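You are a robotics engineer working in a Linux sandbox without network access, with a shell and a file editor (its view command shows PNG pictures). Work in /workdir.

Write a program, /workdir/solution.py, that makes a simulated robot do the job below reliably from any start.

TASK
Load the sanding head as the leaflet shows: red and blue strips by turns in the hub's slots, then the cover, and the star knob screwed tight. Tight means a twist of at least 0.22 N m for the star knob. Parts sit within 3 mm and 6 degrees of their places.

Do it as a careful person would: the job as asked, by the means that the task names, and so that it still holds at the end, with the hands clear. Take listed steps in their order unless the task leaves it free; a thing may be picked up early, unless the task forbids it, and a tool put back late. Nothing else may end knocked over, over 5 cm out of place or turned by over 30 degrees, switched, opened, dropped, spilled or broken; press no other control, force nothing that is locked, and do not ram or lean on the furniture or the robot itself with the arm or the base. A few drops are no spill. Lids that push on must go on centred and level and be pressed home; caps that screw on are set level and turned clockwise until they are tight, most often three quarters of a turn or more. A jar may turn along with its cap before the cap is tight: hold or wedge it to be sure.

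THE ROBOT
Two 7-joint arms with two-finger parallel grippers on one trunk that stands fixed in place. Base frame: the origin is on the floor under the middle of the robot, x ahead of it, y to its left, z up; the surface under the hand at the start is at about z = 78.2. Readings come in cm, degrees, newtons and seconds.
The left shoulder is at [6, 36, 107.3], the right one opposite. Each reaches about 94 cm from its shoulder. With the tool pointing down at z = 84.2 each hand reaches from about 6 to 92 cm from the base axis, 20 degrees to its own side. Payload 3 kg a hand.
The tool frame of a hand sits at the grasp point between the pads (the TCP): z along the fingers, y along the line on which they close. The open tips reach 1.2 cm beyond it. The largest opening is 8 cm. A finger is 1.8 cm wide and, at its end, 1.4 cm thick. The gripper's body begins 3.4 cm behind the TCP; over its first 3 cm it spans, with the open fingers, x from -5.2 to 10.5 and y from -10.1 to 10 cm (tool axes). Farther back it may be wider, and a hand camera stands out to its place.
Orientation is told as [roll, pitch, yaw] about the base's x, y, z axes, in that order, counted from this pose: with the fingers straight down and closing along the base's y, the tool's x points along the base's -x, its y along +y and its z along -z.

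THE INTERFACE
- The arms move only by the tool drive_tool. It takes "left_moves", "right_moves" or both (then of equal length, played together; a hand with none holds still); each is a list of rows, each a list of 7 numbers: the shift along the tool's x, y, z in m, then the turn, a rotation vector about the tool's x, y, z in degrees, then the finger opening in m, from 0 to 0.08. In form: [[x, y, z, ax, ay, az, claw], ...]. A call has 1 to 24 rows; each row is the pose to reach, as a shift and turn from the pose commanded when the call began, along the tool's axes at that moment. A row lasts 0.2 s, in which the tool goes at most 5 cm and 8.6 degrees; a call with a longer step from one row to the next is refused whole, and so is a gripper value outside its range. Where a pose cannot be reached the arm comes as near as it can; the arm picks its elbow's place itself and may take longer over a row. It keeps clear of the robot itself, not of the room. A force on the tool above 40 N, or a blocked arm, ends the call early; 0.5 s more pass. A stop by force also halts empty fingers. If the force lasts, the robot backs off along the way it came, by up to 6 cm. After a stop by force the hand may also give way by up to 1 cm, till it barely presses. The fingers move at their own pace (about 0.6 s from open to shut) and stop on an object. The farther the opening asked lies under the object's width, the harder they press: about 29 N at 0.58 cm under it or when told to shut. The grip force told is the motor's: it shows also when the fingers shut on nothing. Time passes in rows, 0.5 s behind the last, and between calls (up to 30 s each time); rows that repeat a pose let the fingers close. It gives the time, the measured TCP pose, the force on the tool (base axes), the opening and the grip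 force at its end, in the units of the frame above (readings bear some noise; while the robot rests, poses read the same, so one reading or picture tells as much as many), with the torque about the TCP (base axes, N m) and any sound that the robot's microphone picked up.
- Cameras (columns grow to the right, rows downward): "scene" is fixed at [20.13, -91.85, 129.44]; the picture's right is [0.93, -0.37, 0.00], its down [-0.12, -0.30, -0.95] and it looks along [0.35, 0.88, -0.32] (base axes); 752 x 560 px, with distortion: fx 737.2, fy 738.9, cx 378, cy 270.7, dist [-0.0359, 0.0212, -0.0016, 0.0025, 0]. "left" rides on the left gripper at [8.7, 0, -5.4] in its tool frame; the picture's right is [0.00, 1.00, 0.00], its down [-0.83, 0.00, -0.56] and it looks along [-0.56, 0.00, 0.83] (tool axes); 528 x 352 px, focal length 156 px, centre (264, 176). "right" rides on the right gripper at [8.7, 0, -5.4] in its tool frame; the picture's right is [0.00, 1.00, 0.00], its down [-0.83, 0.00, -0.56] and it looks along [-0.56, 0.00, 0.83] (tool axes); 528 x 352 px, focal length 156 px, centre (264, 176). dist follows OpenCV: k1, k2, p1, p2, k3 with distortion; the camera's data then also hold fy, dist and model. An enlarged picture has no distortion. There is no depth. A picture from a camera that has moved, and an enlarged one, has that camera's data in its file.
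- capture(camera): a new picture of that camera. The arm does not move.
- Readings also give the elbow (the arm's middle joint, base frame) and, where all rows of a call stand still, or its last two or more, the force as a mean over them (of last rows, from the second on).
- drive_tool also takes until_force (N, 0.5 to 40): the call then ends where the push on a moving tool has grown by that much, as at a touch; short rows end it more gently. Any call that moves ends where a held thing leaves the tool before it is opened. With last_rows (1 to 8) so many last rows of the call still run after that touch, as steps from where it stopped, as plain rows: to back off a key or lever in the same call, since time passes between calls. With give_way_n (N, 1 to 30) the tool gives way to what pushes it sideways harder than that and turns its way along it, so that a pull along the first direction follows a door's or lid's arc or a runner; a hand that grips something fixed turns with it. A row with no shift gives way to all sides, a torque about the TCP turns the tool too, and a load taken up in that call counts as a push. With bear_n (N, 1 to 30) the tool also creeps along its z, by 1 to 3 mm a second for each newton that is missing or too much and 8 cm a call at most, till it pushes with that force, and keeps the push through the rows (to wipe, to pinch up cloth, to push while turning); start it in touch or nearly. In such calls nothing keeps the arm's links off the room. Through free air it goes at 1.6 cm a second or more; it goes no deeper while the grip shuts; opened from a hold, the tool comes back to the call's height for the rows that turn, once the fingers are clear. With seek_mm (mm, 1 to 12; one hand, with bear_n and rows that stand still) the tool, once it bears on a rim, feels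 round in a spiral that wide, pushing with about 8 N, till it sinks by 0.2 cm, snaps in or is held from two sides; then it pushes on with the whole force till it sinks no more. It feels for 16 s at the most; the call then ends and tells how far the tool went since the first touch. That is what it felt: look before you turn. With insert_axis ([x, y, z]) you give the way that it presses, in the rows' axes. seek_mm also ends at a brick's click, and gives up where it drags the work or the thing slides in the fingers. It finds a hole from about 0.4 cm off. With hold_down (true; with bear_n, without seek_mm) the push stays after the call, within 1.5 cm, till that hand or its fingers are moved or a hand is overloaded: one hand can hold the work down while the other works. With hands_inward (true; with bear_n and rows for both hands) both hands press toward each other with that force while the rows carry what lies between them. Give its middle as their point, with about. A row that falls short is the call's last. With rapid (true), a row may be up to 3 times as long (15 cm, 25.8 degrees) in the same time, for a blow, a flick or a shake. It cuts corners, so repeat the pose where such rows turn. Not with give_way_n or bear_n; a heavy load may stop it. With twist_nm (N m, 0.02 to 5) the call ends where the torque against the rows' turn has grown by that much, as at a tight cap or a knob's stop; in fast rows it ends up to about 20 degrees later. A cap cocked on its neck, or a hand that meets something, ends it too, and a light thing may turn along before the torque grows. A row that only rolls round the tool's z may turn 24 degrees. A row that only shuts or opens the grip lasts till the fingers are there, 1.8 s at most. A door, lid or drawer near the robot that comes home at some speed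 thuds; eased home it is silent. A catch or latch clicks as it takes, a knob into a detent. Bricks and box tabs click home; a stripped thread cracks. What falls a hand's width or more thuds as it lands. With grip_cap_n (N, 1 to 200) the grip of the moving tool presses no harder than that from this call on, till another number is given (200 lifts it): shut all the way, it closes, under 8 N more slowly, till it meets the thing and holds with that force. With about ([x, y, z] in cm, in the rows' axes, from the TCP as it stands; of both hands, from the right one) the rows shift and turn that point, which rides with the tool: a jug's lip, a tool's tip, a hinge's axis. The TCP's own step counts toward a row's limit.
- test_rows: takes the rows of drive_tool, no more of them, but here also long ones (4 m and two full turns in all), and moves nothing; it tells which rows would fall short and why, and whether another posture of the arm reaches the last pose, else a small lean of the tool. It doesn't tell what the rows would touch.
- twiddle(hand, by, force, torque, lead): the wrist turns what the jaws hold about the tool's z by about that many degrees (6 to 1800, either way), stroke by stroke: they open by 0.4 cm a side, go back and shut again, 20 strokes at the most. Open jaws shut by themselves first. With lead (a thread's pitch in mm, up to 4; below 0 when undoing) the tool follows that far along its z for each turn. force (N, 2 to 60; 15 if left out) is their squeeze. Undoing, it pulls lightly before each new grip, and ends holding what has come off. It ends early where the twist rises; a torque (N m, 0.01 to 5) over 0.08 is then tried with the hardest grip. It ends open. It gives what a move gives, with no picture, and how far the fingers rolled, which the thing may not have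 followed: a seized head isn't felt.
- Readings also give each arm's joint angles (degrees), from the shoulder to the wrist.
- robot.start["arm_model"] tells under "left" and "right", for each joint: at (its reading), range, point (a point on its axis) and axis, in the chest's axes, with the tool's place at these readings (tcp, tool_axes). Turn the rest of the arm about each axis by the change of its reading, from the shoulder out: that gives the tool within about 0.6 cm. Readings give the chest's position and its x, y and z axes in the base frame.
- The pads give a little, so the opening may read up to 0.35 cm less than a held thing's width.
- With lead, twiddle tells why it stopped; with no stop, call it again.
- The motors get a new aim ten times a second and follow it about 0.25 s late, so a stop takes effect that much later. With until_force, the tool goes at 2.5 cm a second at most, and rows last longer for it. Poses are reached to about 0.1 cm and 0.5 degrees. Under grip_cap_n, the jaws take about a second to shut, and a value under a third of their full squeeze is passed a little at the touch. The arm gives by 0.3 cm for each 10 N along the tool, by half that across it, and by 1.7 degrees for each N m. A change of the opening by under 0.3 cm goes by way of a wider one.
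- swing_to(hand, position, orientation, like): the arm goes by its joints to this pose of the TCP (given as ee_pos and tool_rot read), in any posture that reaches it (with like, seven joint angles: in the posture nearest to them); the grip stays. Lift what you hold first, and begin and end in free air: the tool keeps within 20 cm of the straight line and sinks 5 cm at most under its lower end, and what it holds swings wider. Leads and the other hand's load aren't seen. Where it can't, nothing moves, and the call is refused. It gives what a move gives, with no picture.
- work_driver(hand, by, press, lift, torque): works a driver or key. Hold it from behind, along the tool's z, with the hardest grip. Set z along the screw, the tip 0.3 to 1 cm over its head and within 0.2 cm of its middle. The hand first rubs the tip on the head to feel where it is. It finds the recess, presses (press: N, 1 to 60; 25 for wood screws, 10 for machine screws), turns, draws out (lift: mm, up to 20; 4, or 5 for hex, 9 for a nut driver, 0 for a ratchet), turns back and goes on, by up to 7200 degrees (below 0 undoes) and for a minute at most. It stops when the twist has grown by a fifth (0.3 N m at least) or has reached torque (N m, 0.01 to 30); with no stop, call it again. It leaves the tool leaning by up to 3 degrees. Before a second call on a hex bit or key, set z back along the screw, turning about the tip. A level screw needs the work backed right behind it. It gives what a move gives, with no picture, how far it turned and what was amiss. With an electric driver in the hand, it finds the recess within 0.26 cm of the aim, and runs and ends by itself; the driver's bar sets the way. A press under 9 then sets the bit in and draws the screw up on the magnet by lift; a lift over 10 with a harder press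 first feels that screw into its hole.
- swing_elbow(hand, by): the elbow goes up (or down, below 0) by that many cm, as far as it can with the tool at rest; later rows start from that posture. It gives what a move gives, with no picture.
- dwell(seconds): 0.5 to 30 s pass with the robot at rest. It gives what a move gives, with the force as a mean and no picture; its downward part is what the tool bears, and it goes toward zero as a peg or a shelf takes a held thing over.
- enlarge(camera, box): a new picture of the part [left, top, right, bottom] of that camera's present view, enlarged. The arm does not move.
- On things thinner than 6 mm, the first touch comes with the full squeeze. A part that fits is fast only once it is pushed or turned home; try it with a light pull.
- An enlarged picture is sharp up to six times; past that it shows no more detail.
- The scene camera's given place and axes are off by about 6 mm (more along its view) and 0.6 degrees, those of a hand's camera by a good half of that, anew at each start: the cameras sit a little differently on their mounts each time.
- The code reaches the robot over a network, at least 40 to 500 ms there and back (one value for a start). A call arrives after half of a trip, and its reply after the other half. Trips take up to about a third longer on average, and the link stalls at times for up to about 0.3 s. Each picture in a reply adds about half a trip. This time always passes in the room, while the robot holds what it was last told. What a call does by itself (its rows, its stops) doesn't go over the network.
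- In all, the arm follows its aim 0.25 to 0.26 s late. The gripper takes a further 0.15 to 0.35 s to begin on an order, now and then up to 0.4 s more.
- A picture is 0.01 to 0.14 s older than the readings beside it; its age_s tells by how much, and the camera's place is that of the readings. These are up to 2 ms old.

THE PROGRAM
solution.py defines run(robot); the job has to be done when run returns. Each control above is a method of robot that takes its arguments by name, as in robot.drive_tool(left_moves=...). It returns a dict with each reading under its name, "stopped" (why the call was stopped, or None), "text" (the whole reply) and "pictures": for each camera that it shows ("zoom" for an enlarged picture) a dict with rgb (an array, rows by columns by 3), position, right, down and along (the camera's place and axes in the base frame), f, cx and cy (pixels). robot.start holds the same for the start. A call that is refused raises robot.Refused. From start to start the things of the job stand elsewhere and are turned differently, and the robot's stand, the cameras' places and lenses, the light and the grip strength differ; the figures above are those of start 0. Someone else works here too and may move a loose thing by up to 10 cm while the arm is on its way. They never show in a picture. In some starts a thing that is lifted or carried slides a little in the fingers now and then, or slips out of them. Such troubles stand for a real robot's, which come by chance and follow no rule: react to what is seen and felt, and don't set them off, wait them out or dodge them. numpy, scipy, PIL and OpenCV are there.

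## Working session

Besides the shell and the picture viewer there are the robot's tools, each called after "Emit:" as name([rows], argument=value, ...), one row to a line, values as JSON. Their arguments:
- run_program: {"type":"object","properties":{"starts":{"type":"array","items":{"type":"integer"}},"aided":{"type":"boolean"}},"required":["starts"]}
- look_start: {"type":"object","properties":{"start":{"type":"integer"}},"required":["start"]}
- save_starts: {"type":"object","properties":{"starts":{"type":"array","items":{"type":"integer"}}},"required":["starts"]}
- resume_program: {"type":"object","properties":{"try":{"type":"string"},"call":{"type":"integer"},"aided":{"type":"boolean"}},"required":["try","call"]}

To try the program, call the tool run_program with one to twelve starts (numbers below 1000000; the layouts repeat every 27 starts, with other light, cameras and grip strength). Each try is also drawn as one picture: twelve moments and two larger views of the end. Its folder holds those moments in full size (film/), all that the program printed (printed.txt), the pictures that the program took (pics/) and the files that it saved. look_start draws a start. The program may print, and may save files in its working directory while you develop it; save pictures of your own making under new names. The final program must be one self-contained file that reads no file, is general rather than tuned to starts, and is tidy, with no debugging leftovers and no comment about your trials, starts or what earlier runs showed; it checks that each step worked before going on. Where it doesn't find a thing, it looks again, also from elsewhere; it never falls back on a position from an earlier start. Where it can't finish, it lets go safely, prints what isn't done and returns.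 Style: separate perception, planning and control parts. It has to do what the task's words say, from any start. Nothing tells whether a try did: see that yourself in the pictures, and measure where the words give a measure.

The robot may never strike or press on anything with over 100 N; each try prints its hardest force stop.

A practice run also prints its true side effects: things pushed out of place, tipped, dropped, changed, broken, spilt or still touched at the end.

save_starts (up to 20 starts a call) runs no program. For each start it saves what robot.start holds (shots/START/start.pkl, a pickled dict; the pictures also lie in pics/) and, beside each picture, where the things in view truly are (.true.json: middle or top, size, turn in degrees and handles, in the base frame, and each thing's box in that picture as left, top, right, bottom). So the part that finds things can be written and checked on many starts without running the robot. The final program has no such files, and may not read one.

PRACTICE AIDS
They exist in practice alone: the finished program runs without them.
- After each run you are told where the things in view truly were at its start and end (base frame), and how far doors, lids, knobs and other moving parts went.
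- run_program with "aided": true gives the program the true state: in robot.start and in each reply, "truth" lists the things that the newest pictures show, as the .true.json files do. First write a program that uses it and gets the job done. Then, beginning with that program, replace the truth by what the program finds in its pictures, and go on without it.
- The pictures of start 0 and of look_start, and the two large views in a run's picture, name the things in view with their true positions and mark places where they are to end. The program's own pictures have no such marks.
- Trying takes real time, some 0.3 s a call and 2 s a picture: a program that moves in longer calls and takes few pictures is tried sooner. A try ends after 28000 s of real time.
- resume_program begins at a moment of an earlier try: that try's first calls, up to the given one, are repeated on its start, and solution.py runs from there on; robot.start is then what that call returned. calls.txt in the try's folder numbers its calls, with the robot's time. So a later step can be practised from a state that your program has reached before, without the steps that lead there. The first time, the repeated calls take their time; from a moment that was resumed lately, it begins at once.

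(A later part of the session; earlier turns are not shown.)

```bash
cd /workdir && wc -l src/*.py hook.py && cat src/a_models.py
```

```text
  297 src/a_models.py
  498 src/b_perception.py
  494 src/c_planning.py
  174 src/d_control.py
  413 src/e_job.py
   80 hook.py
 1956 total
"""Load the sanding head: five red strips, five blue strips, the cover, the star knob.

The file has five parts: models, perception, planning, control and the job.
Lengths are in cm, angles in degrees, poses are 4 x 4 matrices in the base frame.
"""
import itertools
import math
from collections import namedtuple
from functools import cached_property

import cv2
import numpy as np
from numpy.linalg import inv, norm
from scipy import ndimage
from scipy.optimize import least_squares, linear_sum_assignment
from scipy.spatial import ConvexHull
from scipy.spatial.transform import Rotation

# =============================================================================
# Models: geometry helpers and the shapes of the parts and of the gripper
# =============================================================================

X, Y, Z = np.eye(3)

BENCH_Z = 78.2
HUB_TOP_Z = BENCH_Z + 8.6
POCKET_Z = BENCH_Z + 3.35    # middle of a strip that stands in its pocket
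POCKET_DEPTH = 1.4
POCKET_PITCH = 4.6
SLOTS = 10
SLOT_DEPTH = 5.0
SEAT_RADIUS = 5.32           # from the hub's axis to the middle of a seated strip
STUD_HEIGHT = 2.7
STRIP_HEIGHT = 4.9
COVER_HEIGHT = 1.6
KNOB_HEIGHT = 2.6

NOTHING, RED, BLUE, BLACK, METAL, PLAIN = range(6)   # how a surface looks


def unit(v):
    return v / (norm(v, axis=-1, keepdims=True) + 1e-12)


def dot(a, b):
    return (a * b).sum(-1)


def frame(position=(0, 0, 0), rotation=np.eye(3)):
    pose = np.eye(4)
    pose[:3, :3], pose[:3, 3] = rotation, position
    return pose


def turn(axis, degrees=1.0):
    return frame(rotation=Rotation.from_rotvec(np.multiply(axis, degrees), degrees=True).as_matrix())


def nudge(change):
    """The pose given by a shift and a rotation vector."""
    return frame(change[:3]) @ turn(change[3:])


def rotation_vector(pose):
    return Rotation.from_matrix(pose[:3, :3]).as_rotvec(degrees=True)


def raised(pose, height):
    return frame(height * Z) @ pose


def gap(a, b):
    """The distance and the angle between two poses."""
    return norm(a[:3, 3] - b[:3, 3]), norm(rotation_vector(inv(a) @ b))


def apply(pose, points):
    return np.asarray(points) @ pose[:3, :3].T + pose[:3, 3]


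def heading(vector):
    return math.degrees(math.atan2(vector[1], vector[0]))


def wrapped(degrees, period=360.0):
    return (degrees + period / 2) % period - period / 2


def polar(radius, degrees):
    angle = np.radians(degrees)
    return radius * np.stack([np.cos(angle), np.sin(angle)], -1)


def lattice(*axes):
    return np.stack(np.meshgrid(*axes, indexing="ij"), -1).reshape(-1, len(axes)).astype(float)


def both(half):
    return -half, half


def prism(outline, low, high):
    return np.array([[x, y, z] for x, y in outline for z in (low, high)])


def cylinder(radius, low, high, sides=36):
    return prism(polar(radius, np.arange(sides) * 360 / sides), low, high)


Edges = namedtuple("Edges", "points tangents normal_a normal_b")


class Shape:
    """A union of convex pieces, each given as (corners, look).

    The edges of `traced` pieces are sought in pictures; `bulk` pieces only take up room.
    """

    def __init__(self, traced, bulk=(), spacing=0.15):
        pieces = list(traced) + list(bulk)
        self.hulls = [ConvexHull(corners) for corners, _ in pieces]
        self.looks = np.array([look for _, look in pieces])
        faces = [np.unique(hull.equations.round(5), axis=0) for hull in self.hulls]
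        self.planes = np.concatenate(faces)
        self.starts = np.cumsum([0] + [len(f) for f in faces[:-1]])
        self.corners = np.concatenate([corners for corners, _ in pieces])
        self.radius = norm(self.corners, axis=1).max()
        samples = [self._edge_samples(k, spacing) for k in range(len(traced))]
        self.edges = Edges(*np.concatenate(samples).transpose(1, 0, 2)) if samples else None

    def _edge_samples(self, piece, spacing):
        hull, rows = self.hulls[piece], []
        for i, neighbours in enumerate(hull.neighbors):
            for k, j in enumerate(neighbours):
                a, b = hull.points[np.delete(hull.simplices[i], k)]
                normal_a, normal_b = hull.equations[[i, j], :3]
                if i < j and normal_a @ normal_b < 0.9999 and norm(b - a) > 0.05:
                    count = max(1, round(norm(b - a) / spacing))
                    rows += [[a + (b - a) * (n + 0.5) / count, unit(b - a), normal_a, normal_b]
                             for n in range(count)]
        rows = np.array(rows)
        outside = np.maximum.reduceat(rows[:, 0] @ self.planes[:, :3].T + self.planes[:, 3], self.starts, 1)
        alike = (self.looks == self.looks[piece]) & (np.arange(len(self.looks)) != piece)
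        return rows[(outside[:, alike] > 0.001).all(1)]

    def cast(self, origin, rays):
        """For unit rays from one origin: the distance to the first hit, and its look."""
        slope = (rays @ self.planes[:, :3].T).astype(np.float32)
        slope[slope == 0] = 1e-9
        reach = -(self.planes[:, :3] @ origin + self.planes[:, 3]).astype(np.float32) / slope
        enter = np.maximum.reduceat(np.where(slope < 0, reach, 0), self.starts, 1)
        leave = np.minimum.reduceat(np.where(slope > 0, reach, np.inf), self.starts, 1)
        enter[enter >= leave] = np.inf
        distance = enter.min(1)
        return distance, np.where(np.isfinite(distance), self.looks[enter.argmin(1)], NOTHING)

    def skin(self, spacing):
        """Points spread over the surface, the corners among them."""
        points = []
        for hull in self.hulls:
            for a, b, c in hull.points[hull.simplices]:
                steps = np.linspace(0, 1, 2 + int(3 * max(norm(b - a), norm(c - a)) / spacing))
                shares = lattice(steps, steps)
                points.append(a + shares[shares.sum(1) <= 1.001] @ np.array([b - a, c - a]))
        points = np.concatenate(points)
        kept = np.unique(np.round(points / spacing), axis=0, return_index=True)[1]
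        return np.concatenate([self.corners, points[kept]])


class Thing:
    """A shape at a pose, with the look by which it is told from its background."""

    def __init__(self, shape, pose, look=PLAIN):
        self.shape, self.pose, self.look = shape, pose, look

    @property
    def position(self):
        return self.pose[:3, 3]

    @property
    def corners(self):
        return apply(self.pose, self.shape.corners)

    def at(self, pose):
        return Thing(self.shape, pose, self.look)


def first_hit(things, origin, rays):
    """Distance and look of the first surface that each unit ray meets."""
    distance, look = np.full(len(rays), np.inf), np.full(len(rays), NOTHING)
    for thing in things:
        offset = thing.position - origin
        near = np.flatnonzero(offset @ offset - (rays @ offset) ** 2 < thing.shape.radius ** 2)
        if len(near):
            rotation = thing.pose[:3, :3]
            found, looks = thing.shape.cast(-offset @ rotation, rays[near] @ rotation)
            closer = found < distance[near]
            distance[near[closer]], look[near[closer]] = found[closer], looks[closer]
    return distance, look


def strip_shape(colour):
    """Origin in the middle, x from the T-foot to the outer edge, z along the foot."""
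    foot = [lattice((-2.6, -2.2), both(0.45), both(2.2)), lattice((-2.48, -2.32), both(0.33), both(2.45))]
    neck = [lattice((-2.3, -1.6), both(0.15), both(2.2)), lattice((-2.3, -1.6), both(0.06), both(2.45))]
    spine = lattice((-1.6, -0.7), both(0.35), both(2.45))
    flaps = [lattice((-0.7, 2.1), (0.27 * side, 0.335 * side), both(2.42)) for side in (-1, 1)]
    core = lattice((-0.7, 2.59), both(0.27), both(2.435))
    painted = [np.concatenate(foot), np.concatenate(neck), spine] + flaps
    return Shape([(piece, colour) for piece in painted] + [(core, PLAIN)])


def hub_shape():
    """Origin in the middle of the top face, x through a slot."""
    back, shoulder, neck = (2.675, 0.485), (3.145, 0.485), (3.145, 0.215)
    web = [back, shoulder, polar(3.14, 18), polar(2.6, 18)]
    lip = [neck, shoulder, polar(3.14, 18), *polar(3.6, np.linspace(3.42, 18, 4))]
    spins = [turn(Z, 360 / SLOTS * k) @ np.diag([1, side, 1, 1]) for k in range(SLOTS) for side in (-1, 1)]
    face = [apply(spin, prism(outline, -0.004, 0)) for spin in spins for outline in (web, lip)]
    face.append(np.concatenate([apply(spin, prism([back], -0.004, 0)) for spin in spins]))
    bulk = [cylinder(3.58, -SLOT_DEPTH, -0.01), cylinder(3.9, -7.0, -SLOT_DEPTH, 18),
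            cylinder(6.0, -8.6, -7.0, 24), cylinder(0.42, 0, STUD_HEIGHT, 12)]
    return Shape([(piece, METAL) for piece in face], [(piece, PLAIN) for piece in bulk], spacing=0.25)


def cover_shape():
    """Origin in the middle, z toward the boss. Its rims mirror the bench and so look plain."""
    faces = [cylinder(3.7, -0.402, -0.398), cylinder(1.4, 0.798, 0.802), cylinder(3.7, -0.802, -0.798)]
    hole = cylinder(0.45, -0.806, 0.806, 18)
    bulk = [cylinder(3.7, -0.8, -0.4), cylinder(1.4, -0.4, 0.8)]
    return Shape([(face, METAL) for face in faces] + [(hole, PLAIN)], [(piece, PLAIN) for piece in bulk], 0.3)


def knob_shape():
    """Origin in the middle, z toward the star, x through the tip of a lobe."""
    lobe = np.concatenate([polar(0.48, np.linspace(-56, 56, 6)) + (1.61, 0), polar(1.53, np.array([-30, 30]))])
    bar = prism(np.concatenate([lobe, -lobe]), 0.15, 1.29)
    pieces = [apply(turn(Z, angle), bar) for angle in (0, 60, 120)] + [cylinder(0.97, -1.3, 0.2, 18)]
    return Shape([(piece, BLACK) for piece in pieces])


def board_shape(side):
    """Origin and axes of the strip in the middle pocket; the plate extends along side * x."""
    floor = -STRIP_HEIGHT / 2
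    rise = (floor, floor + POCKET_DEPTH)
    walls = [lattice(both(3.3), (0.55 * s, 1.03 * s), rise) for s in (-1, 1)]
    walls += [lattice((2.8 * s, 3.3 * s), both(1.03), rise) for s in (-1, 1)]
    pockets = [wall + k * POCKET_PITCH * Y for k in range(-2, 3) for wall in walls]
    plate = lattice((-6.0 * side, 15.0 * side), both(12.0), (BENCH_Z - POCKET_Z, floor))
    return Shape([], [(piece, PLAIN) for piece in pockets + [plate]])


def finger_shape():
    """In the tool's axes, with the pad's face at y = 0."""
    tip = lattice(both(0.88), (0, 1.42), (-0.6, 1.17))
    link = np.concatenate([lattice(both(0.9), (0.8, 1.42), [-0.6]), lattice(both(1.05), (1.7, 2.5), [-2.35])])
    root = lattice(both(1.05), (1.15, 2.5), (-3.4, -2.35))
    return Shape([], [(piece, PLAIN) for piece in (tip, link, root)])


def hand_shapes():
    """The gripper's body, and the body with its box, camera and wrist."""
    body = np.concatenate([lattice(both(1.9), both(10.1), [-3.4]), lattice(both(2.9), both(10.3), [-10])])
    box = lattice((-5.2, -2.5), both(1.8), (-8.4, -4.7))
    camera = np.array([[x, y, z] for y in both(1.4)
                       for x, z in ((9.4, -5.1), (10.6, -7.2), (8.6, -8.6), (7.2, -6.4), (2.8, -9.4))])
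    wrist = [cylinder(4.6, -11.0, -10.0, 12), cylinder(8.8, -13.0, -11.0, 12)]
    return Shape([], [(body, PLAIN)]), Shape([], [(piece, PLAIN) for piece in [body, box, camera] + wrist])


SHAPES = {RED: strip_shape(RED), BLUE: strip_shape(BLUE), METAL: cover_shape(), BLACK: knob_shape()}
NAMES = {RED: "red strip", BLUE: "blue strip", METAL: "cover", BLACK: "star knob"}
HUB = hub_shape()
BOARDS = {side: board_shape(side) for side in (-1, 1)}
FINGER = finger_shape()
PALM, HAND = hand_shapes()


def part(look, pose):
    return Thing(SHAPES[look], pose, look)


def finger_poses(opening):
    return [turn(Z, angle) @ frame(opening / 2 * Y) for angle in (0, 180)]


def gripper_things(tool, opening):
    return [Thing(PALM, tool)] + [Thing(FINGER, tool @ pose) for pose in finger_poses(opening)]


def slot_seat(slot):
    """The pose of a seated strip in the hub's frame."""
    return turn(Z, 360 / SLOTS * slot) @ frame((SEAT_RADIUS, 0, STRIP_HEIGHT / 2 - SLOT_DEPTH))


COVER_SEAT = frame(COVER_HEIGHT / 2 * Z)
KNOB_SEAT = frame((COVER_HEIGHT + KNOB_HEIGHT / 2) * Z)
```

```bash
cd /workdir && cat src/b_perception.py
```

```text
# =============================================================================
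# Perception: from pictures to poses; nothing here moves the robot
# =============================================================================

Matches = namedtuple("Matches", "points pixels normals found outline offsets")
Fit = namedtuple("Fit", "outline edges area")

FREE = (1.0, 1.0, 1.0, 15, 15, 15)          # how far a pose may be off: cm along and degrees about x, y, z
UPRIGHT = (1.0, 1.0, 0.03, 0.2, 0.2, 15)
LEVEL = (1.0, 1.0, 1.0, 1, 1, 10)

# Changes of pose from which a fit is tried again if it came out poor.
SHOVED = lattice((-0.9, 0, 0.9), (-0.9, 0, 0.9), [0], [0], [0], [0])
SLID = lattice((-0.6, 0, 0.6), [0], (0, 0.7), [0], (-10, 0, 10), [0])       # between the pads, in the tool's axes
MISJUDGED = 0.8 * np.concatenate([np.eye(3, 6), -np.eye(3, 6)])


def camera_pose(picture):
    left, _, right = np.linalg.svd(np.column_stack([picture[k] for k in ("right", "down", "along")]))
    return frame(picture["position"], left @ right)


class View:
    """A picture with its camera's pose and the gripper that stands in it."""

    def __init__(self, picture, mount_error=np.eye(4), gripper=()):
        self.rgb = picture["rgb"]
        self.pose = camera_pose(picture) @ mount_error
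        self.focal = picture["f"]
        self.centre = np.array([picture["cx"], picture["cy"]]) - 0.5
        self.size = np.array(self.rgb.shape[1::-1])
        self.gripper = list(gripper)

    @property
    def eye(self):
        return self.pose[:3, 3]

    @property
    def matrix(self):
        """Takes a direction in the base frame to homogeneous pixels."""
        lens = np.array([[self.focal, 0, self.centre[0]], [0, self.focal, self.centre[1]], [0, 0, 1]])
        return lens @ self.pose[:3, :3].T

    def project(self, points):
        local = (points - self.eye) @ self.pose[:3, :3]
        return self.centre + self.focal * local[..., :2] / np.maximum(local[..., 2:], 1e-3)

    def rays(self, pixels):
        return unit(np.column_stack([(pixels - self.centre) / self.focal, np.ones(len(pixels))]) @ self.pose[:3, :3].T)

    def holds(self, pixels, margin=3):
        return ((pixels > margin) & (pixels < self.size - 1 - margin)).all(-1)

    def pixels_per_cm(self, point):
        return self.focal / max(3.0, (point - self.eye) @ self.pose[:3, 2])

    @cached_property
    def lab(self):
        return cv2.GaussianBlur(cv2.cvtColor(self.rgb.astype(np.float32) / 255, cv2.COLOR_RGB2Lab), (0, 0), 0.8)

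    @cached_property
    def tones(self):
        """Redness, coolness and lightness as log ratios, counted from those of the bench's wood."""
        red, green, blue = cv2.split(np.log(cv2.GaussianBlur(self.rgb.astype(np.float32), (0, 0), 0.6) + 8))
        tones = np.stack([red - green, blue - red, green])
        wood = (tones[0] < 0.4) & (tones[1] < -0.27) & (tones[1] > -0.8)
        usual = np.median(tones[:, wood], 1) if wood.mean() > 0.03 else np.array([0.17, -0.44, 4.8])
        return tones - usual.astype(np.float32)[:, None, None]

    def contrast(self, look):
        """A picture that is higher on surfaces of this look than beside them."""
        redness, coolness, lightness = self.tones
        return {RED: 1.6 * redness + 0.6 * coolness, BLUE: coolness, BLACK: -lightness - redness,
                METAL: lightness + redness + coolness}[look]

    def evidence(self, look):
        """From -1 (not this look) to 1 (this look), for each pixel."""
        _, coolness, lightness = self.tones
        red = self.contrast(RED) - 0.36
        blue = np.minimum(coolness - 0.78, coolness - 0.62 - 0.7 * lightness)
        grey = coolness - 0.25
        unpainted = -np.maximum(red, blue)
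        margin = {RED: red, BLUE: blue,
                  BLACK: np.minimum(np.maximum(np.minimum(grey, 0.3 - lightness), -0.9 - lightness), unpainted),
                  METAL: np.minimum(np.minimum(grey, lightness + 0.2), unpainted)}[look]
        return np.clip(margin / 0.1, -1, 1)


def sample(image, pixels, mode=cv2.INTER_LINEAR):
    """The picture's values at a two-dimensional array of pixels; zero outside it."""
    return cv2.remap(image, np.clip(pixels, -9, 9000).astype(np.float32), None, mode)


# ---- Fitting a model to the edges in pictures -------------------------------

def visible_edges(thing, view, others):
    """Edge points in sight, with their pixels, normals and the side on which the thing's look lies."""
    edges = thing.shape.edges
    sight = edges.points - apply(inv(thing.pose), view.eye)
    front_a, front_b = dot(sight, edges.normal_a) < 0, dot(sight, edges.normal_b) < 0
    sharp = dot(edges.normal_a, edges.normal_b) < 0.8
    shown = np.where(sharp, front_a | front_b, front_a ^ front_b)
    shown &= np.abs(dot(unit(sight), edges.tangents)) < 0.98
    points = apply(thing.pose, edges.points)
    pixels = view.project(points)
    shown &= view.holds(pixels)
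    scene = [thing] + list(others) + view.gripper
    depth, _ = first_hit(scene, view.eye, view.rays(pixels[shown]))
    shown[shown] = depth > norm(sight[shown], axis=1) - 0.05
    points, pixels = points[shown], pixels[shown]
    along = unit(view.project(points + 0.01 * edges.tangents[shown] @ thing.pose[:3, :3].T) - pixels)
    normals = np.column_stack([along[:, 1], -along[:, 0]])
    ahead, behind = (first_hit(scene, view.eye, view.rays(pixels + step * normals))[1] == thing.look
                     for step in (1.2, -1.2))
    return points, pixels, normals, ahead.astype(int) - behind


def match_edges(thing, view, others, reach):
    """Seek each visible edge point's edge in the picture, up to `reach` cm to either side."""
    points, pixels, normals, side = visible_edges(thing, view, others)
    if len(points) == 0:
        return Matches(points, pixels, normals, side > 0, side > 0, side * 1.0)
    span = max(2.0, reach * view.pixels_per_cm(thing.position))
    steps = np.arange(-math.ceil(span) - 1.5, math.ceil(span) + 1.6, 0.5)
    lines = pixels[:, None] + steps[:, None] * normals[:, None]
    colours = sample(view.lab, lines, cv2.INTER_CUBIC)
    slope = norm(colours[:, 3:-1] - colours[:, 1:-3], axis=2)
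    before, peak, after = slope[:, :-2], slope[:, 1:-1], slope[:, 2:]
    contrast = sample(view.contrast(thing.look), lines)
    rise = (contrast[:, 6:] - contrast[:, :-6]) * side[:, None]
    score = np.where(side[:, None] == 0, 1.0, np.clip(rise / 0.4, 0, 1) * (rise > 0.06))
    score = score * np.sqrt(peak) * (peak >= after) * (peak > before) * (peak > 1.0)
    score *= np.exp(-0.5 * (steps[3:-3] / span) ** 2) * view.holds(lines[:, 3:-3])
    best = np.arange(len(points)), score.argmax(1)
    bend = np.minimum(before[best] - 2 * peak[best] + after[best], -1e-6)
    offsets = steps[3:-3][best[1]] + np.clip(0.25 * (before[best] - after[best]) / bend, -0.5, 0.5)
    return Matches(points, pixels + offsets[:, None] * normals, normals, score[best] > 0, side != 0, offsets)


def refine(thing, views, others, slack=FREE, about=None, reaches=(0.5, 0.4, 0.25, 0.15, 0.07, 0.04)):
    """The thing, moved so that its edges lie on those in the views.

    `slack` says how far it may be off along and about the axes of the frame `about`.
    """
    about = frame(thing.position) if about is None else about
    local, change = inv(about) @ thing.pose, np.zeros(6)
    for reach in reaches:
        rows, misses = [], []
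        for view in views:
            match = match_edges(thing, view, others, reach)
            used = match.found & (match.outline | (reach < 0.1))
            points = match.points[used]
            own = apply(inv(about), points)
            moved = np.array([view.project(apply(about @ nudge(0.01 * axis), own)) for axis in np.eye(6)])
            scale = max(0.7, reach * view.pixels_per_cm(thing.position) / 4)
            rows.append(dot(moved - view.project(points), match.normals[used]).T / 0.01 / scale)
            misses.append(match.offsets[used] / scale)
        rows, misses = np.concatenate(rows), np.concatenate(misses)
        prior, step = 4 / np.square(slack), np.zeros(6)
        for softness in (9, 4, 2, 1, 1):
            weights = 1 / (1 + (misses - rows @ step) ** 2 / softness)
            step = np.linalg.solve(rows.T * weights @ rows + np.diag(prior), rows.T @ (weights * misses) - prior * change)
        change += step
        thing = thing.at(about @ nudge(change) @ local)
    return thing


def assess(thing, views, others):
    """The shares of the thing's outline, of all its edges and of its area that the views bear out."""
    outline, edges, area = [], [], []
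    tolerance = 0.04 if len(views) == 1 else 0.06
    for view in views:
        match = match_edges(thing, view, others, 1.5 * tolerance)
        close = match.found & (np.abs(match.offsets) < max(1.0, tolerance * view.pixels_per_cm(thing.position)))
        outline += list(close[match.outline])
        edges += list(close)
        corners = view.project(thing.corners)
        pixels = lattice(*np.linspace(corners.min(0), corners.max(0), 32).T)
        pixels = pixels[view.holds(pixels)]
        hidden_at = first_hit(list(others) + view.gripper, view.eye, view.rays(pixels))[0]
        hits = [first_hit([thing], view.eye, view.rays(pixels + step)) for step in lattice(both(1.5), both(1.5))]
        inside = np.all([(look == thing.look) & (depth < hidden_at) for depth, look in hits], 0)
        if inside.any():
            area += list(sample(view.evidence(thing.look), pixels[inside][None])[0] > -0.9)
    return Fit(*(sum(hits) / max(len(hits), 15) for hits in (outline, edges, area)))


def convincing(fit):
    return fit.outline > 0.55 and sum(fit) > 1.7


def best_fit(guesses, views, others, slack=FREE, about=None):
    """Refine each guess, and give the one that the views bear out best, with its fit."""
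    things = [refine(guess, views, others, slack, about) for guess in guesses]
    return max(((thing, assess(thing, views, others)) for thing in things), key=lambda pair: sum(pair[1]))


def track(thing, views, others, slack, changes, about=None):
    """The thing as the views show it near its supposed pose, with its fit."""
    about = frame(thing.position) if about is None else about
    seen, fit = best_fit([thing], views, others, slack, about)
    if sum(fit) < 2.4:
        guesses = [thing.at(about @ nudge(change) @ inv(about) @ thing.pose) for change in changes]
        rival, rival_fit = best_fit(guesses, views, others, slack, about)
        if sum(rival_fit) > sum(fit) + 0.1:
            return rival, rival_fit
    return seen, fit


# ---- Finding things with no good guess --------------------------------------

def hub_guesses(views, low, high, scale, count):
    """The likeliest poses of the hub within a rectangle, by the pattern of its top face."""
    xs, ys = (np.arange(a - 4.4, b + 4.4, 1 / scale) for a, b in zip(low, high))
    plane = lattice(xs, ys, [HUB_TOP_Z]).reshape(len(xs), len(ys), 3)
    images = [sample(view.contrast(METAL), view.project(plane)) for view in views]
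    half = int(4.4 * scale)
    ticks = np.arange(-half, half + 1) / scale
    in_sight = np.array([view.holds(view.project(plane[half:-half, half:-half])) for view in views])
    yaws, scores = np.arange(-108, -72, 4.0), []
    for yaw in yaws:
        _, look = first_hit([Thing(HUB, turn(Z, yaw))], 300 * Z, unit(lattice(ticks, ticks, [-300])))
        pattern = cv2.GaussianBlur((look == METAL).reshape(len(ticks), -1).astype(np.float32), (0, 0), 1.0)
        likeness = [cv2.matchTemplate(image, pattern, cv2.TM_CCOEFF_NORMED) for image in images]
        scores.append((np.maximum(likeness, 0) ** 3 * in_sight).sum(0))
    best, guesses = np.max(scores, 0), []
    for _ in range(count):
        i, j = np.unravel_index(best.argmax(), best.shape)
        yaw = yaws[np.argmax([score[i, j] for score in scores])]
        guesses.append(Thing(HUB, frame(plane[i + half, j + half]) @ turn(Z, yaw), METAL))
        cv2.circle(best, (int(j), int(i)), half, -1, -1)
    return guesses


def calibrate(sightings):
    """The error of a hand camera's mount and the hub, from (view, hub as it appears there) pairs."""
    data = []
    for view, hub in sightings:
        match = match_edges(hub, view, [], 0.05)
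        data.append((view, apply(inv(hub.pose), match.points[match.found]),
                     match.pixels[match.found], match.normals[match.found], heading(hub.pose[:3, 0])))
    first = sightings[0][1]
    yaw = heading(first.pose[:3, 0])

    def hub_pose(x):
        return frame((x[6], x[7], HUB_TOP_Z)) @ turn(Z, x[8])

    def misses(x):
        out = [x[:6] / 0.3]
        for view, points, pixels, normals, seen_yaw in data:
            slots_on = seen_yaw - yaw - wrapped(seen_yaw - yaw, 360 / SLOTS)
            seeming = view.pose @ inv(nudge(x[:6])) @ inv(view.pose) @ hub_pose(x) @ turn(Z, slots_on)
            out.append(dot(view.project(apply(seeming, points)) - pixels, normals))
        return np.concatenate(out)

    result = least_squares(misses, np.r_[np.zeros(6), first.position[:2], yaw], loss="soft_l1")
    return nudge(result.x[:6]), first.at(hub_pose(result.x))


def unexplained(view, look, others, rays, height):
    """The evidence along rays; NaN where they meet a known thing that has the same look or is above this height."""
    pixels, flat = view.project(view.eye + rays), rays.reshape(-1, 3)
    depth, looks = first_hit(list(others) + view.gripper, view.eye, flat)
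    known = (looks == look) | (view.eye[2] + np.minimum(depth, 1e3) * flat[:, 2] > height)
    return np.where(known.reshape(rays.shape[:2]) | ~view.holds(pixels, 1), np.nan, sample(view.evidence(look), pixels))


def likely_places(look, views, others, clutter, low, high, heights):
    """Scored points, the best first, at which the views agree on a patch of this look that is nothing known."""
    xs, ys = (np.arange(a, b, 0.5) for a, b in zip(low, high))
    support, bulky = Relief().including(others).widened(2.0), clutter.bulky().widened(2.0)
    blur = 4.0 if look == METAL else 2.0
    layers = []
    for z in heights:
        points = lattice(xs, ys, [z]).reshape(len(xs), len(ys), 3)
        votes = np.full((len(views), len(xs), len(ys)), -1.0, np.float32)
        hinted = sum(sample(view.evidence(look), view.project(points)) > 0 for view in views) >= 2
        hinted &= z < support.height(points) + 4.5
        if hinted.any():
            for vote, view in zip(votes, views):
                vote[hinted] = unexplained(view, look, others, unit(points[hinted][:, None] - view.eye), z + 0.2)[:, 0]
        agreed = np.clip(np.nansum(votes + 1, 0) / (2 * np.isfinite(votes).sum(0) + 1), 0, 1) ** 4
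        agreed *= np.where(bulky.height(points) > BENCH_Z + 1, 0.2, 1.0)
        layers.append(cv2.GaussianBlur(agreed, (0, 0), blur) - cv2.GaussianBlur(agreed, (0, 0), 3.5 * blur))
    best = np.max(layers, 0)
    peaks = np.argwhere((best == ndimage.maximum_filter(best, 7)) & (best > 0.05))
    peaks = sorted(peaks, key=lambda cell: -best[tuple(cell)])
    return [(best[i, j], np.array([xs[i], ys[j], heights[np.argmax([layer[i, j] for layer in layers])]]))
            for i, j in peaks]


def pose_guesses(look, views, others, place, attitudes, spread, count, cell=0.25):
    """The poses near a place whose silhouettes agree best with the views, one for each attitude."""
    shape = SHAPES[look]
    shifts = lattice(*(np.arange(-half, half + 0.01, cell) for half in spread))
    inner, border = math.ceil(1.1 * shape.radius / cell), math.ceil(norm(spread) / cell) + 1
    ticks = np.arange(-inner - border, inner + border + 1) * cell
    windows = []
    for view in views:
        sight = place - view.eye
        across = unit(np.cross(view.pose[:3, 1], sight))
        axes = np.array([across, np.cross(unit(sight), across)])
        rays = unit(sight + lattice(ticks, ticks) @ axes).reshape(len(ticks), len(ticks), 3)
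        evidence = np.nan_to_num(unexplained(view, look, others, rays, place[2] + 1)).astype(np.float32)
        cells = tuple(np.round(shifts @ axes.T / cell).astype(int).T + border)
        windows.append((sight, rays[border:-border, border:-border].reshape(-1, 3), evidence, cells))
    ranked = []
    for attitude in attitudes:
        rotation, score = attitude[:3, :3], 0
        for sight, rays, evidence, cells in windows:
            pattern = shape.cast(-sight @ rotation, rays @ rotation)[1] == look
            pattern = pattern.reshape(2 * inner + 1, -1).astype(np.float32)
            score = score + cv2.matchTemplate(evidence, pattern, cv2.TM_CCORR)[cells]
        ranked.append((score.max(), part(look, frame(place + shifts[score.argmax()]) @ attitude)))
    return [thing for _, thing in sorted(ranked, key=lambda pair: -pair[0])[:count]]


def directions(step, farthest):
    """Rotations that tip z evenly to all sides, by up to `farthest` degrees."""
    for tilt in np.arange(0, farthest + 1, step):
        count = max(1, round(360 * math.sin(math.radians(tilt)) / step))
        for k in range(count):
            yield turn(Z, 360 * k / count) @ turn(X, tilt)


def all_attitudes(look):
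    """The ways in which a part may lie, save those that its symmetry makes alike."""
    if look == METAL:
        return list(directions(12, 180))
    if look == BLACK:
        return [tip @ turn(Z, spin) for tip in directions(15, 180) for spin in (0, 15, 30, 45)]
    return [tip @ turn(Z, spin) @ turn(X, 90) for tip in directions(15, 90) for spin in range(0, 360, 15)]


def lookalikes(thing):
    """The thing in the poses that its silhouette hardly tells apart."""
    if thing.look in (RED, BLUE):       # the painted face is nearly square
        middle, angles = frame(-0.25 * X), (0, 90, 180, 270)
    else:                               # the disc hides the boss, the star hides the stem
        middle, angles = frame((-0.6 if thing.look == METAL else 0.72) * Z), (0, 180)
    return [thing.at(thing.pose @ middle @ turn(Y, angle) @ inv(middle)) for angle in angles]


def recognise(look, views, others, place):
    """The part near a place in whatever attitude, from close views, with its fit."""
    guesses = pose_guesses(look, views, others, place, all_attitudes(look), (2.4, 2.4, 2.1), 40, cell=0.3)
    attitudes = [frame(rotation=guess.pose[:3, :3]) for guess in guesses]
    guesses = pose_guesses(look, views, others, guesses[0].position, attitudes, (0.9, 0.9, 0.9), 5, cell=0.15)
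    thing, _ = best_fit(guesses, views, others)
    thing, _ = best_fit(lookalikes(thing), views, others)
    return track(thing, views, others, FREE, MISJUDGED, thing.pose)


def standing_strips(views, hub):
    """The strips that stand upright round the hub, as wide views show them."""
    middle, strips = hub.position[:2], []
    attitudes = [turn(Z, yaw) for yaw in range(0, 360, 6)]
    for colour in (RED, BLUE):
        leads = likely_places(colour, views, [hub], Relief(), middle - (22, 34), middle + (22, 34), [POCKET_Z + 1])
        for _, place in leads:
            if all(norm(place[:2] - strip.position[:2]) > 3.2 for strip in strips):
                near = sorted(views, key=lambda view: norm(view.eye - place))[:4]
                guess, = pose_guesses(colour, near, [hub], place - Z, attitudes, (2, 2, 0), 1, cell=0.2)
                strip, fit = best_fit([guess, guess.at(guess.pose @ frame(-0.5 * X) @ turn(Z, 180))],
                                      near, [hub] + strips, UPRIGHT)
                if fit.area > 0.5:
                    strips.append(strip)
    return strips


def boards_under(strips, hub):
    """The parts boards, from the rows in which their strips stand."""
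    boards = []
    for strip in strips:
        offsets = apply(inv(strip.pose), [other.position for other in strips])
        row = apply(strip.pose, offsets[(np.abs(offsets[:, 0]) < 3) & (np.abs(offsets[:, 1]) < 2.4 * POCKET_PITCH)])
        if len(row) == 5:
            middle = np.r_[row.mean(0)[:2], POCKET_Z]
            along = np.linalg.svd(row - row.mean(0))[2][0]
            pose = frame(middle) @ turn(Z, heading(along) + 90)
            boards.append(Thing(BOARDS[1 if pose[:3, 0] @ (middle - hub.position) > 0 else -1], pose))
    return boards


# ---- The heights of everything else on the bench ----------------------------

class Relief:
    """Heights over the bench on a grid."""

    CELL = 0.2
    LOW, HIGH = np.array([20.0, -75.0]), np.array([125.0, 75.0])

    def __init__(self, heights=None):
        cells = np.round((self.HIGH - self.LOW) / self.CELL).astype(int)
        self.heights = np.full(cells, BENCH_Z, np.float32) if heights is None else heights

    def cells(self, points):
        index = ((points[..., :2] - self.LOW) / self.CELL).astype(np.int32)
        return tuple(np.clip(index[..., k], 0, self.heights.shape[k] - 1) for k in (0, 1))

    def height(self, points):
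        return self.heights[self.cells(points)]

    def overlap(self, points):
        """How deep the deepest of these points lies under the surface."""
        return float((self.height(points) - points[:, 2]).max())

    def including(self, things):
        heights = self.heights.copy()
        for thing in things:
            rows, columns = (np.arange(index.min(), index.max() + 1) for index in self.cells(thing.corners))
            ground = (lattice(rows, columns, [0]) + 0.5) * self.CELL + np.r_[self.LOW, thing.position[2]]
            sky = thing.position + 1000 * Z
            rays = unit(ground - sky)
            tops = sky[2] + first_hit([thing], sky, rays)[0] * rays[:, 2]
            patch = np.ix_(rows, columns)
            heights[patch] = np.maximum(heights[patch], tops.reshape(len(rows), -1))
        return Relief(heights)

    def widened(self, margin):
        size = 2 * round(margin / self.CELL) + 1
        return Relief(cv2.dilate(self.heights, cv2.getStructuringElement(cv2.MORPH_ELLIPSE, (size, size))))

    def bulky(self):
        """Only the bumps that are larger than any part."""
        bumps, _ = ndimage.label(self.heights > BENCH_Z + 1)
        large = np.bincount(bumps.ravel())[bumps] * self.CELL ** 2 > 50
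        return Relief(np.where(large, self.heights, np.float32(BENCH_Z)))

    def without(self, things):
        """With the bumps that these things made taken out."""
        tops = Relief().including(things).widened(1.8).heights
        return Relief(np.where((tops > BENCH_Z) & (self.heights < tops + 2.5), np.float32(BENCH_Z), self.heights))

    def tidied(self, things):
        """With no small bumps on or near these things, and with the gaps in what is left bridged."""
        known = Relief().including(things).widened(3.0).heights > BENCH_Z
        heights = np.where(known, self.bulky().heights, self.heights)
        bridged = cv2.morphologyEx(heights, cv2.MORPH_CLOSE, cv2.getStructuringElement(cv2.MORPH_ELLIPSE, (31, 31)))
        return Relief(np.where(known, heights, bridged))


def texture(view):
    """The picture's fine pattern at even contrast, blank where the gripper stands."""
    grey = np.log(view.rgb.astype(np.float32) + 12).mean(2)
    fine = cv2.GaussianBlur(grey, (0, 0), 0.7) - cv2.GaussianBlur(grey, (0, 0), 2.5)
    fine /= np.sqrt(cv2.GaussianBlur(fine * fine, (0, 0), 2.5) + 0.006 ** 2)
    columns, rows = (np.arange(2, size, 4) for size in view.size)
    own = first_hit(view.gripper, view.eye, view.rays(lattice(columns, rows)))[1].reshape(len(columns), -1).T
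    own = cv2.dilate(np.ascontiguousarray(own, np.uint8), np.ones((5, 5), np.uint8))
    return fine * (cv2.resize(own, tuple(view.size), interpolation=cv2.INTER_NEAREST) == NOTHING)


def depth_map(view, pattern, neighbours):
    """Depth for each pixel by a plane sweep against (view, pattern) neighbours; NaN where unsure."""
    back = inv(view.matrix)
    best, depth = np.full(pattern.shape, 1.1, np.float32), np.full(pattern.shape, np.nan, np.float32)
    for nearness in np.linspace(1 / 70, 1 / 11, 130):
        score = 0
        for other, other_pattern in neighbours:
            warp = other.matrix @ (back + nearness * np.outer(view.eye - other.eye, Z))
            seen = cv2.warpPerspective(other_pattern, warp, tuple(view.size),
                                       flags=cv2.INTER_LINEAR | cv2.WARP_INVERSE_MAP)
            score = score + np.maximum(cv2.blur(pattern * seen, (7, 7)), 0.1)
        depth[score > best] = 1 / nearness
        best = np.maximum(best, score)
    return depth


def relief_from(views):
    """What stands on the bench, from the depths on which at least three views agree."""
    patterns = [texture(view) for view in views]
    depths = []
    for view, pattern in zip(views, patterns):
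        by_distance = sorted(zip(views, patterns), key=lambda pair: norm(pair[0].eye - view.eye))
        depths.append(depth_map(view, pattern, by_distance[1:5]))
    cloud = []
    for view, depth in zip(views, depths):
        rows, columns = np.nonzero(np.isfinite(depth))
        rays = np.column_stack([columns, rows, np.ones(len(rows))]) @ inv(view.matrix).T
        points, votes = view.eye + depth[rows, columns, None] * rays, 0
        for other, other_depth in zip(views, depths):
            pixels = other.project(points)
            column, row = np.clip(np.round(pixels), 0, other.size - 1).astype(int).T
            expected = (points - other.eye) @ other.pose[:3, 2]
            votes = votes + (other.holds(pixels, 0) & (np.abs(other_depth[row, column] - expected) < 0.02 * expected))
        cloud.append(points[votes >= 3])
    edges = [np.arange(a, b + 0.01, 0.5) for a, b in zip([*Relief.LOW, BENCH_Z + 1.8], [*Relief.HIGH, BENCH_Z + 30])]
    counts = np.histogramdd(np.concatenate(cloud), edges)[0]
    groups, _ = ndimage.label(counts >= 2, np.ones((3, 3, 3)))
    solid = (groups > 0) & (np.bincount(groups.ravel())[groups] >= 40)     # small specks are false matches
    tops = np.where(solid, edges[2][:-1] + 0.25, BENCH_Z).max(2).astype(np.float32)
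    tops = cv2.medianBlur(cv2.morphologyEx(tops, cv2.MORPH_CLOSE, np.ones((3, 3), np.uint8)), 3)
    return Relief(cv2.resize(tops, Relief().heights.shape[::-1], interpolation=cv2.INTER_NEAREST))
```

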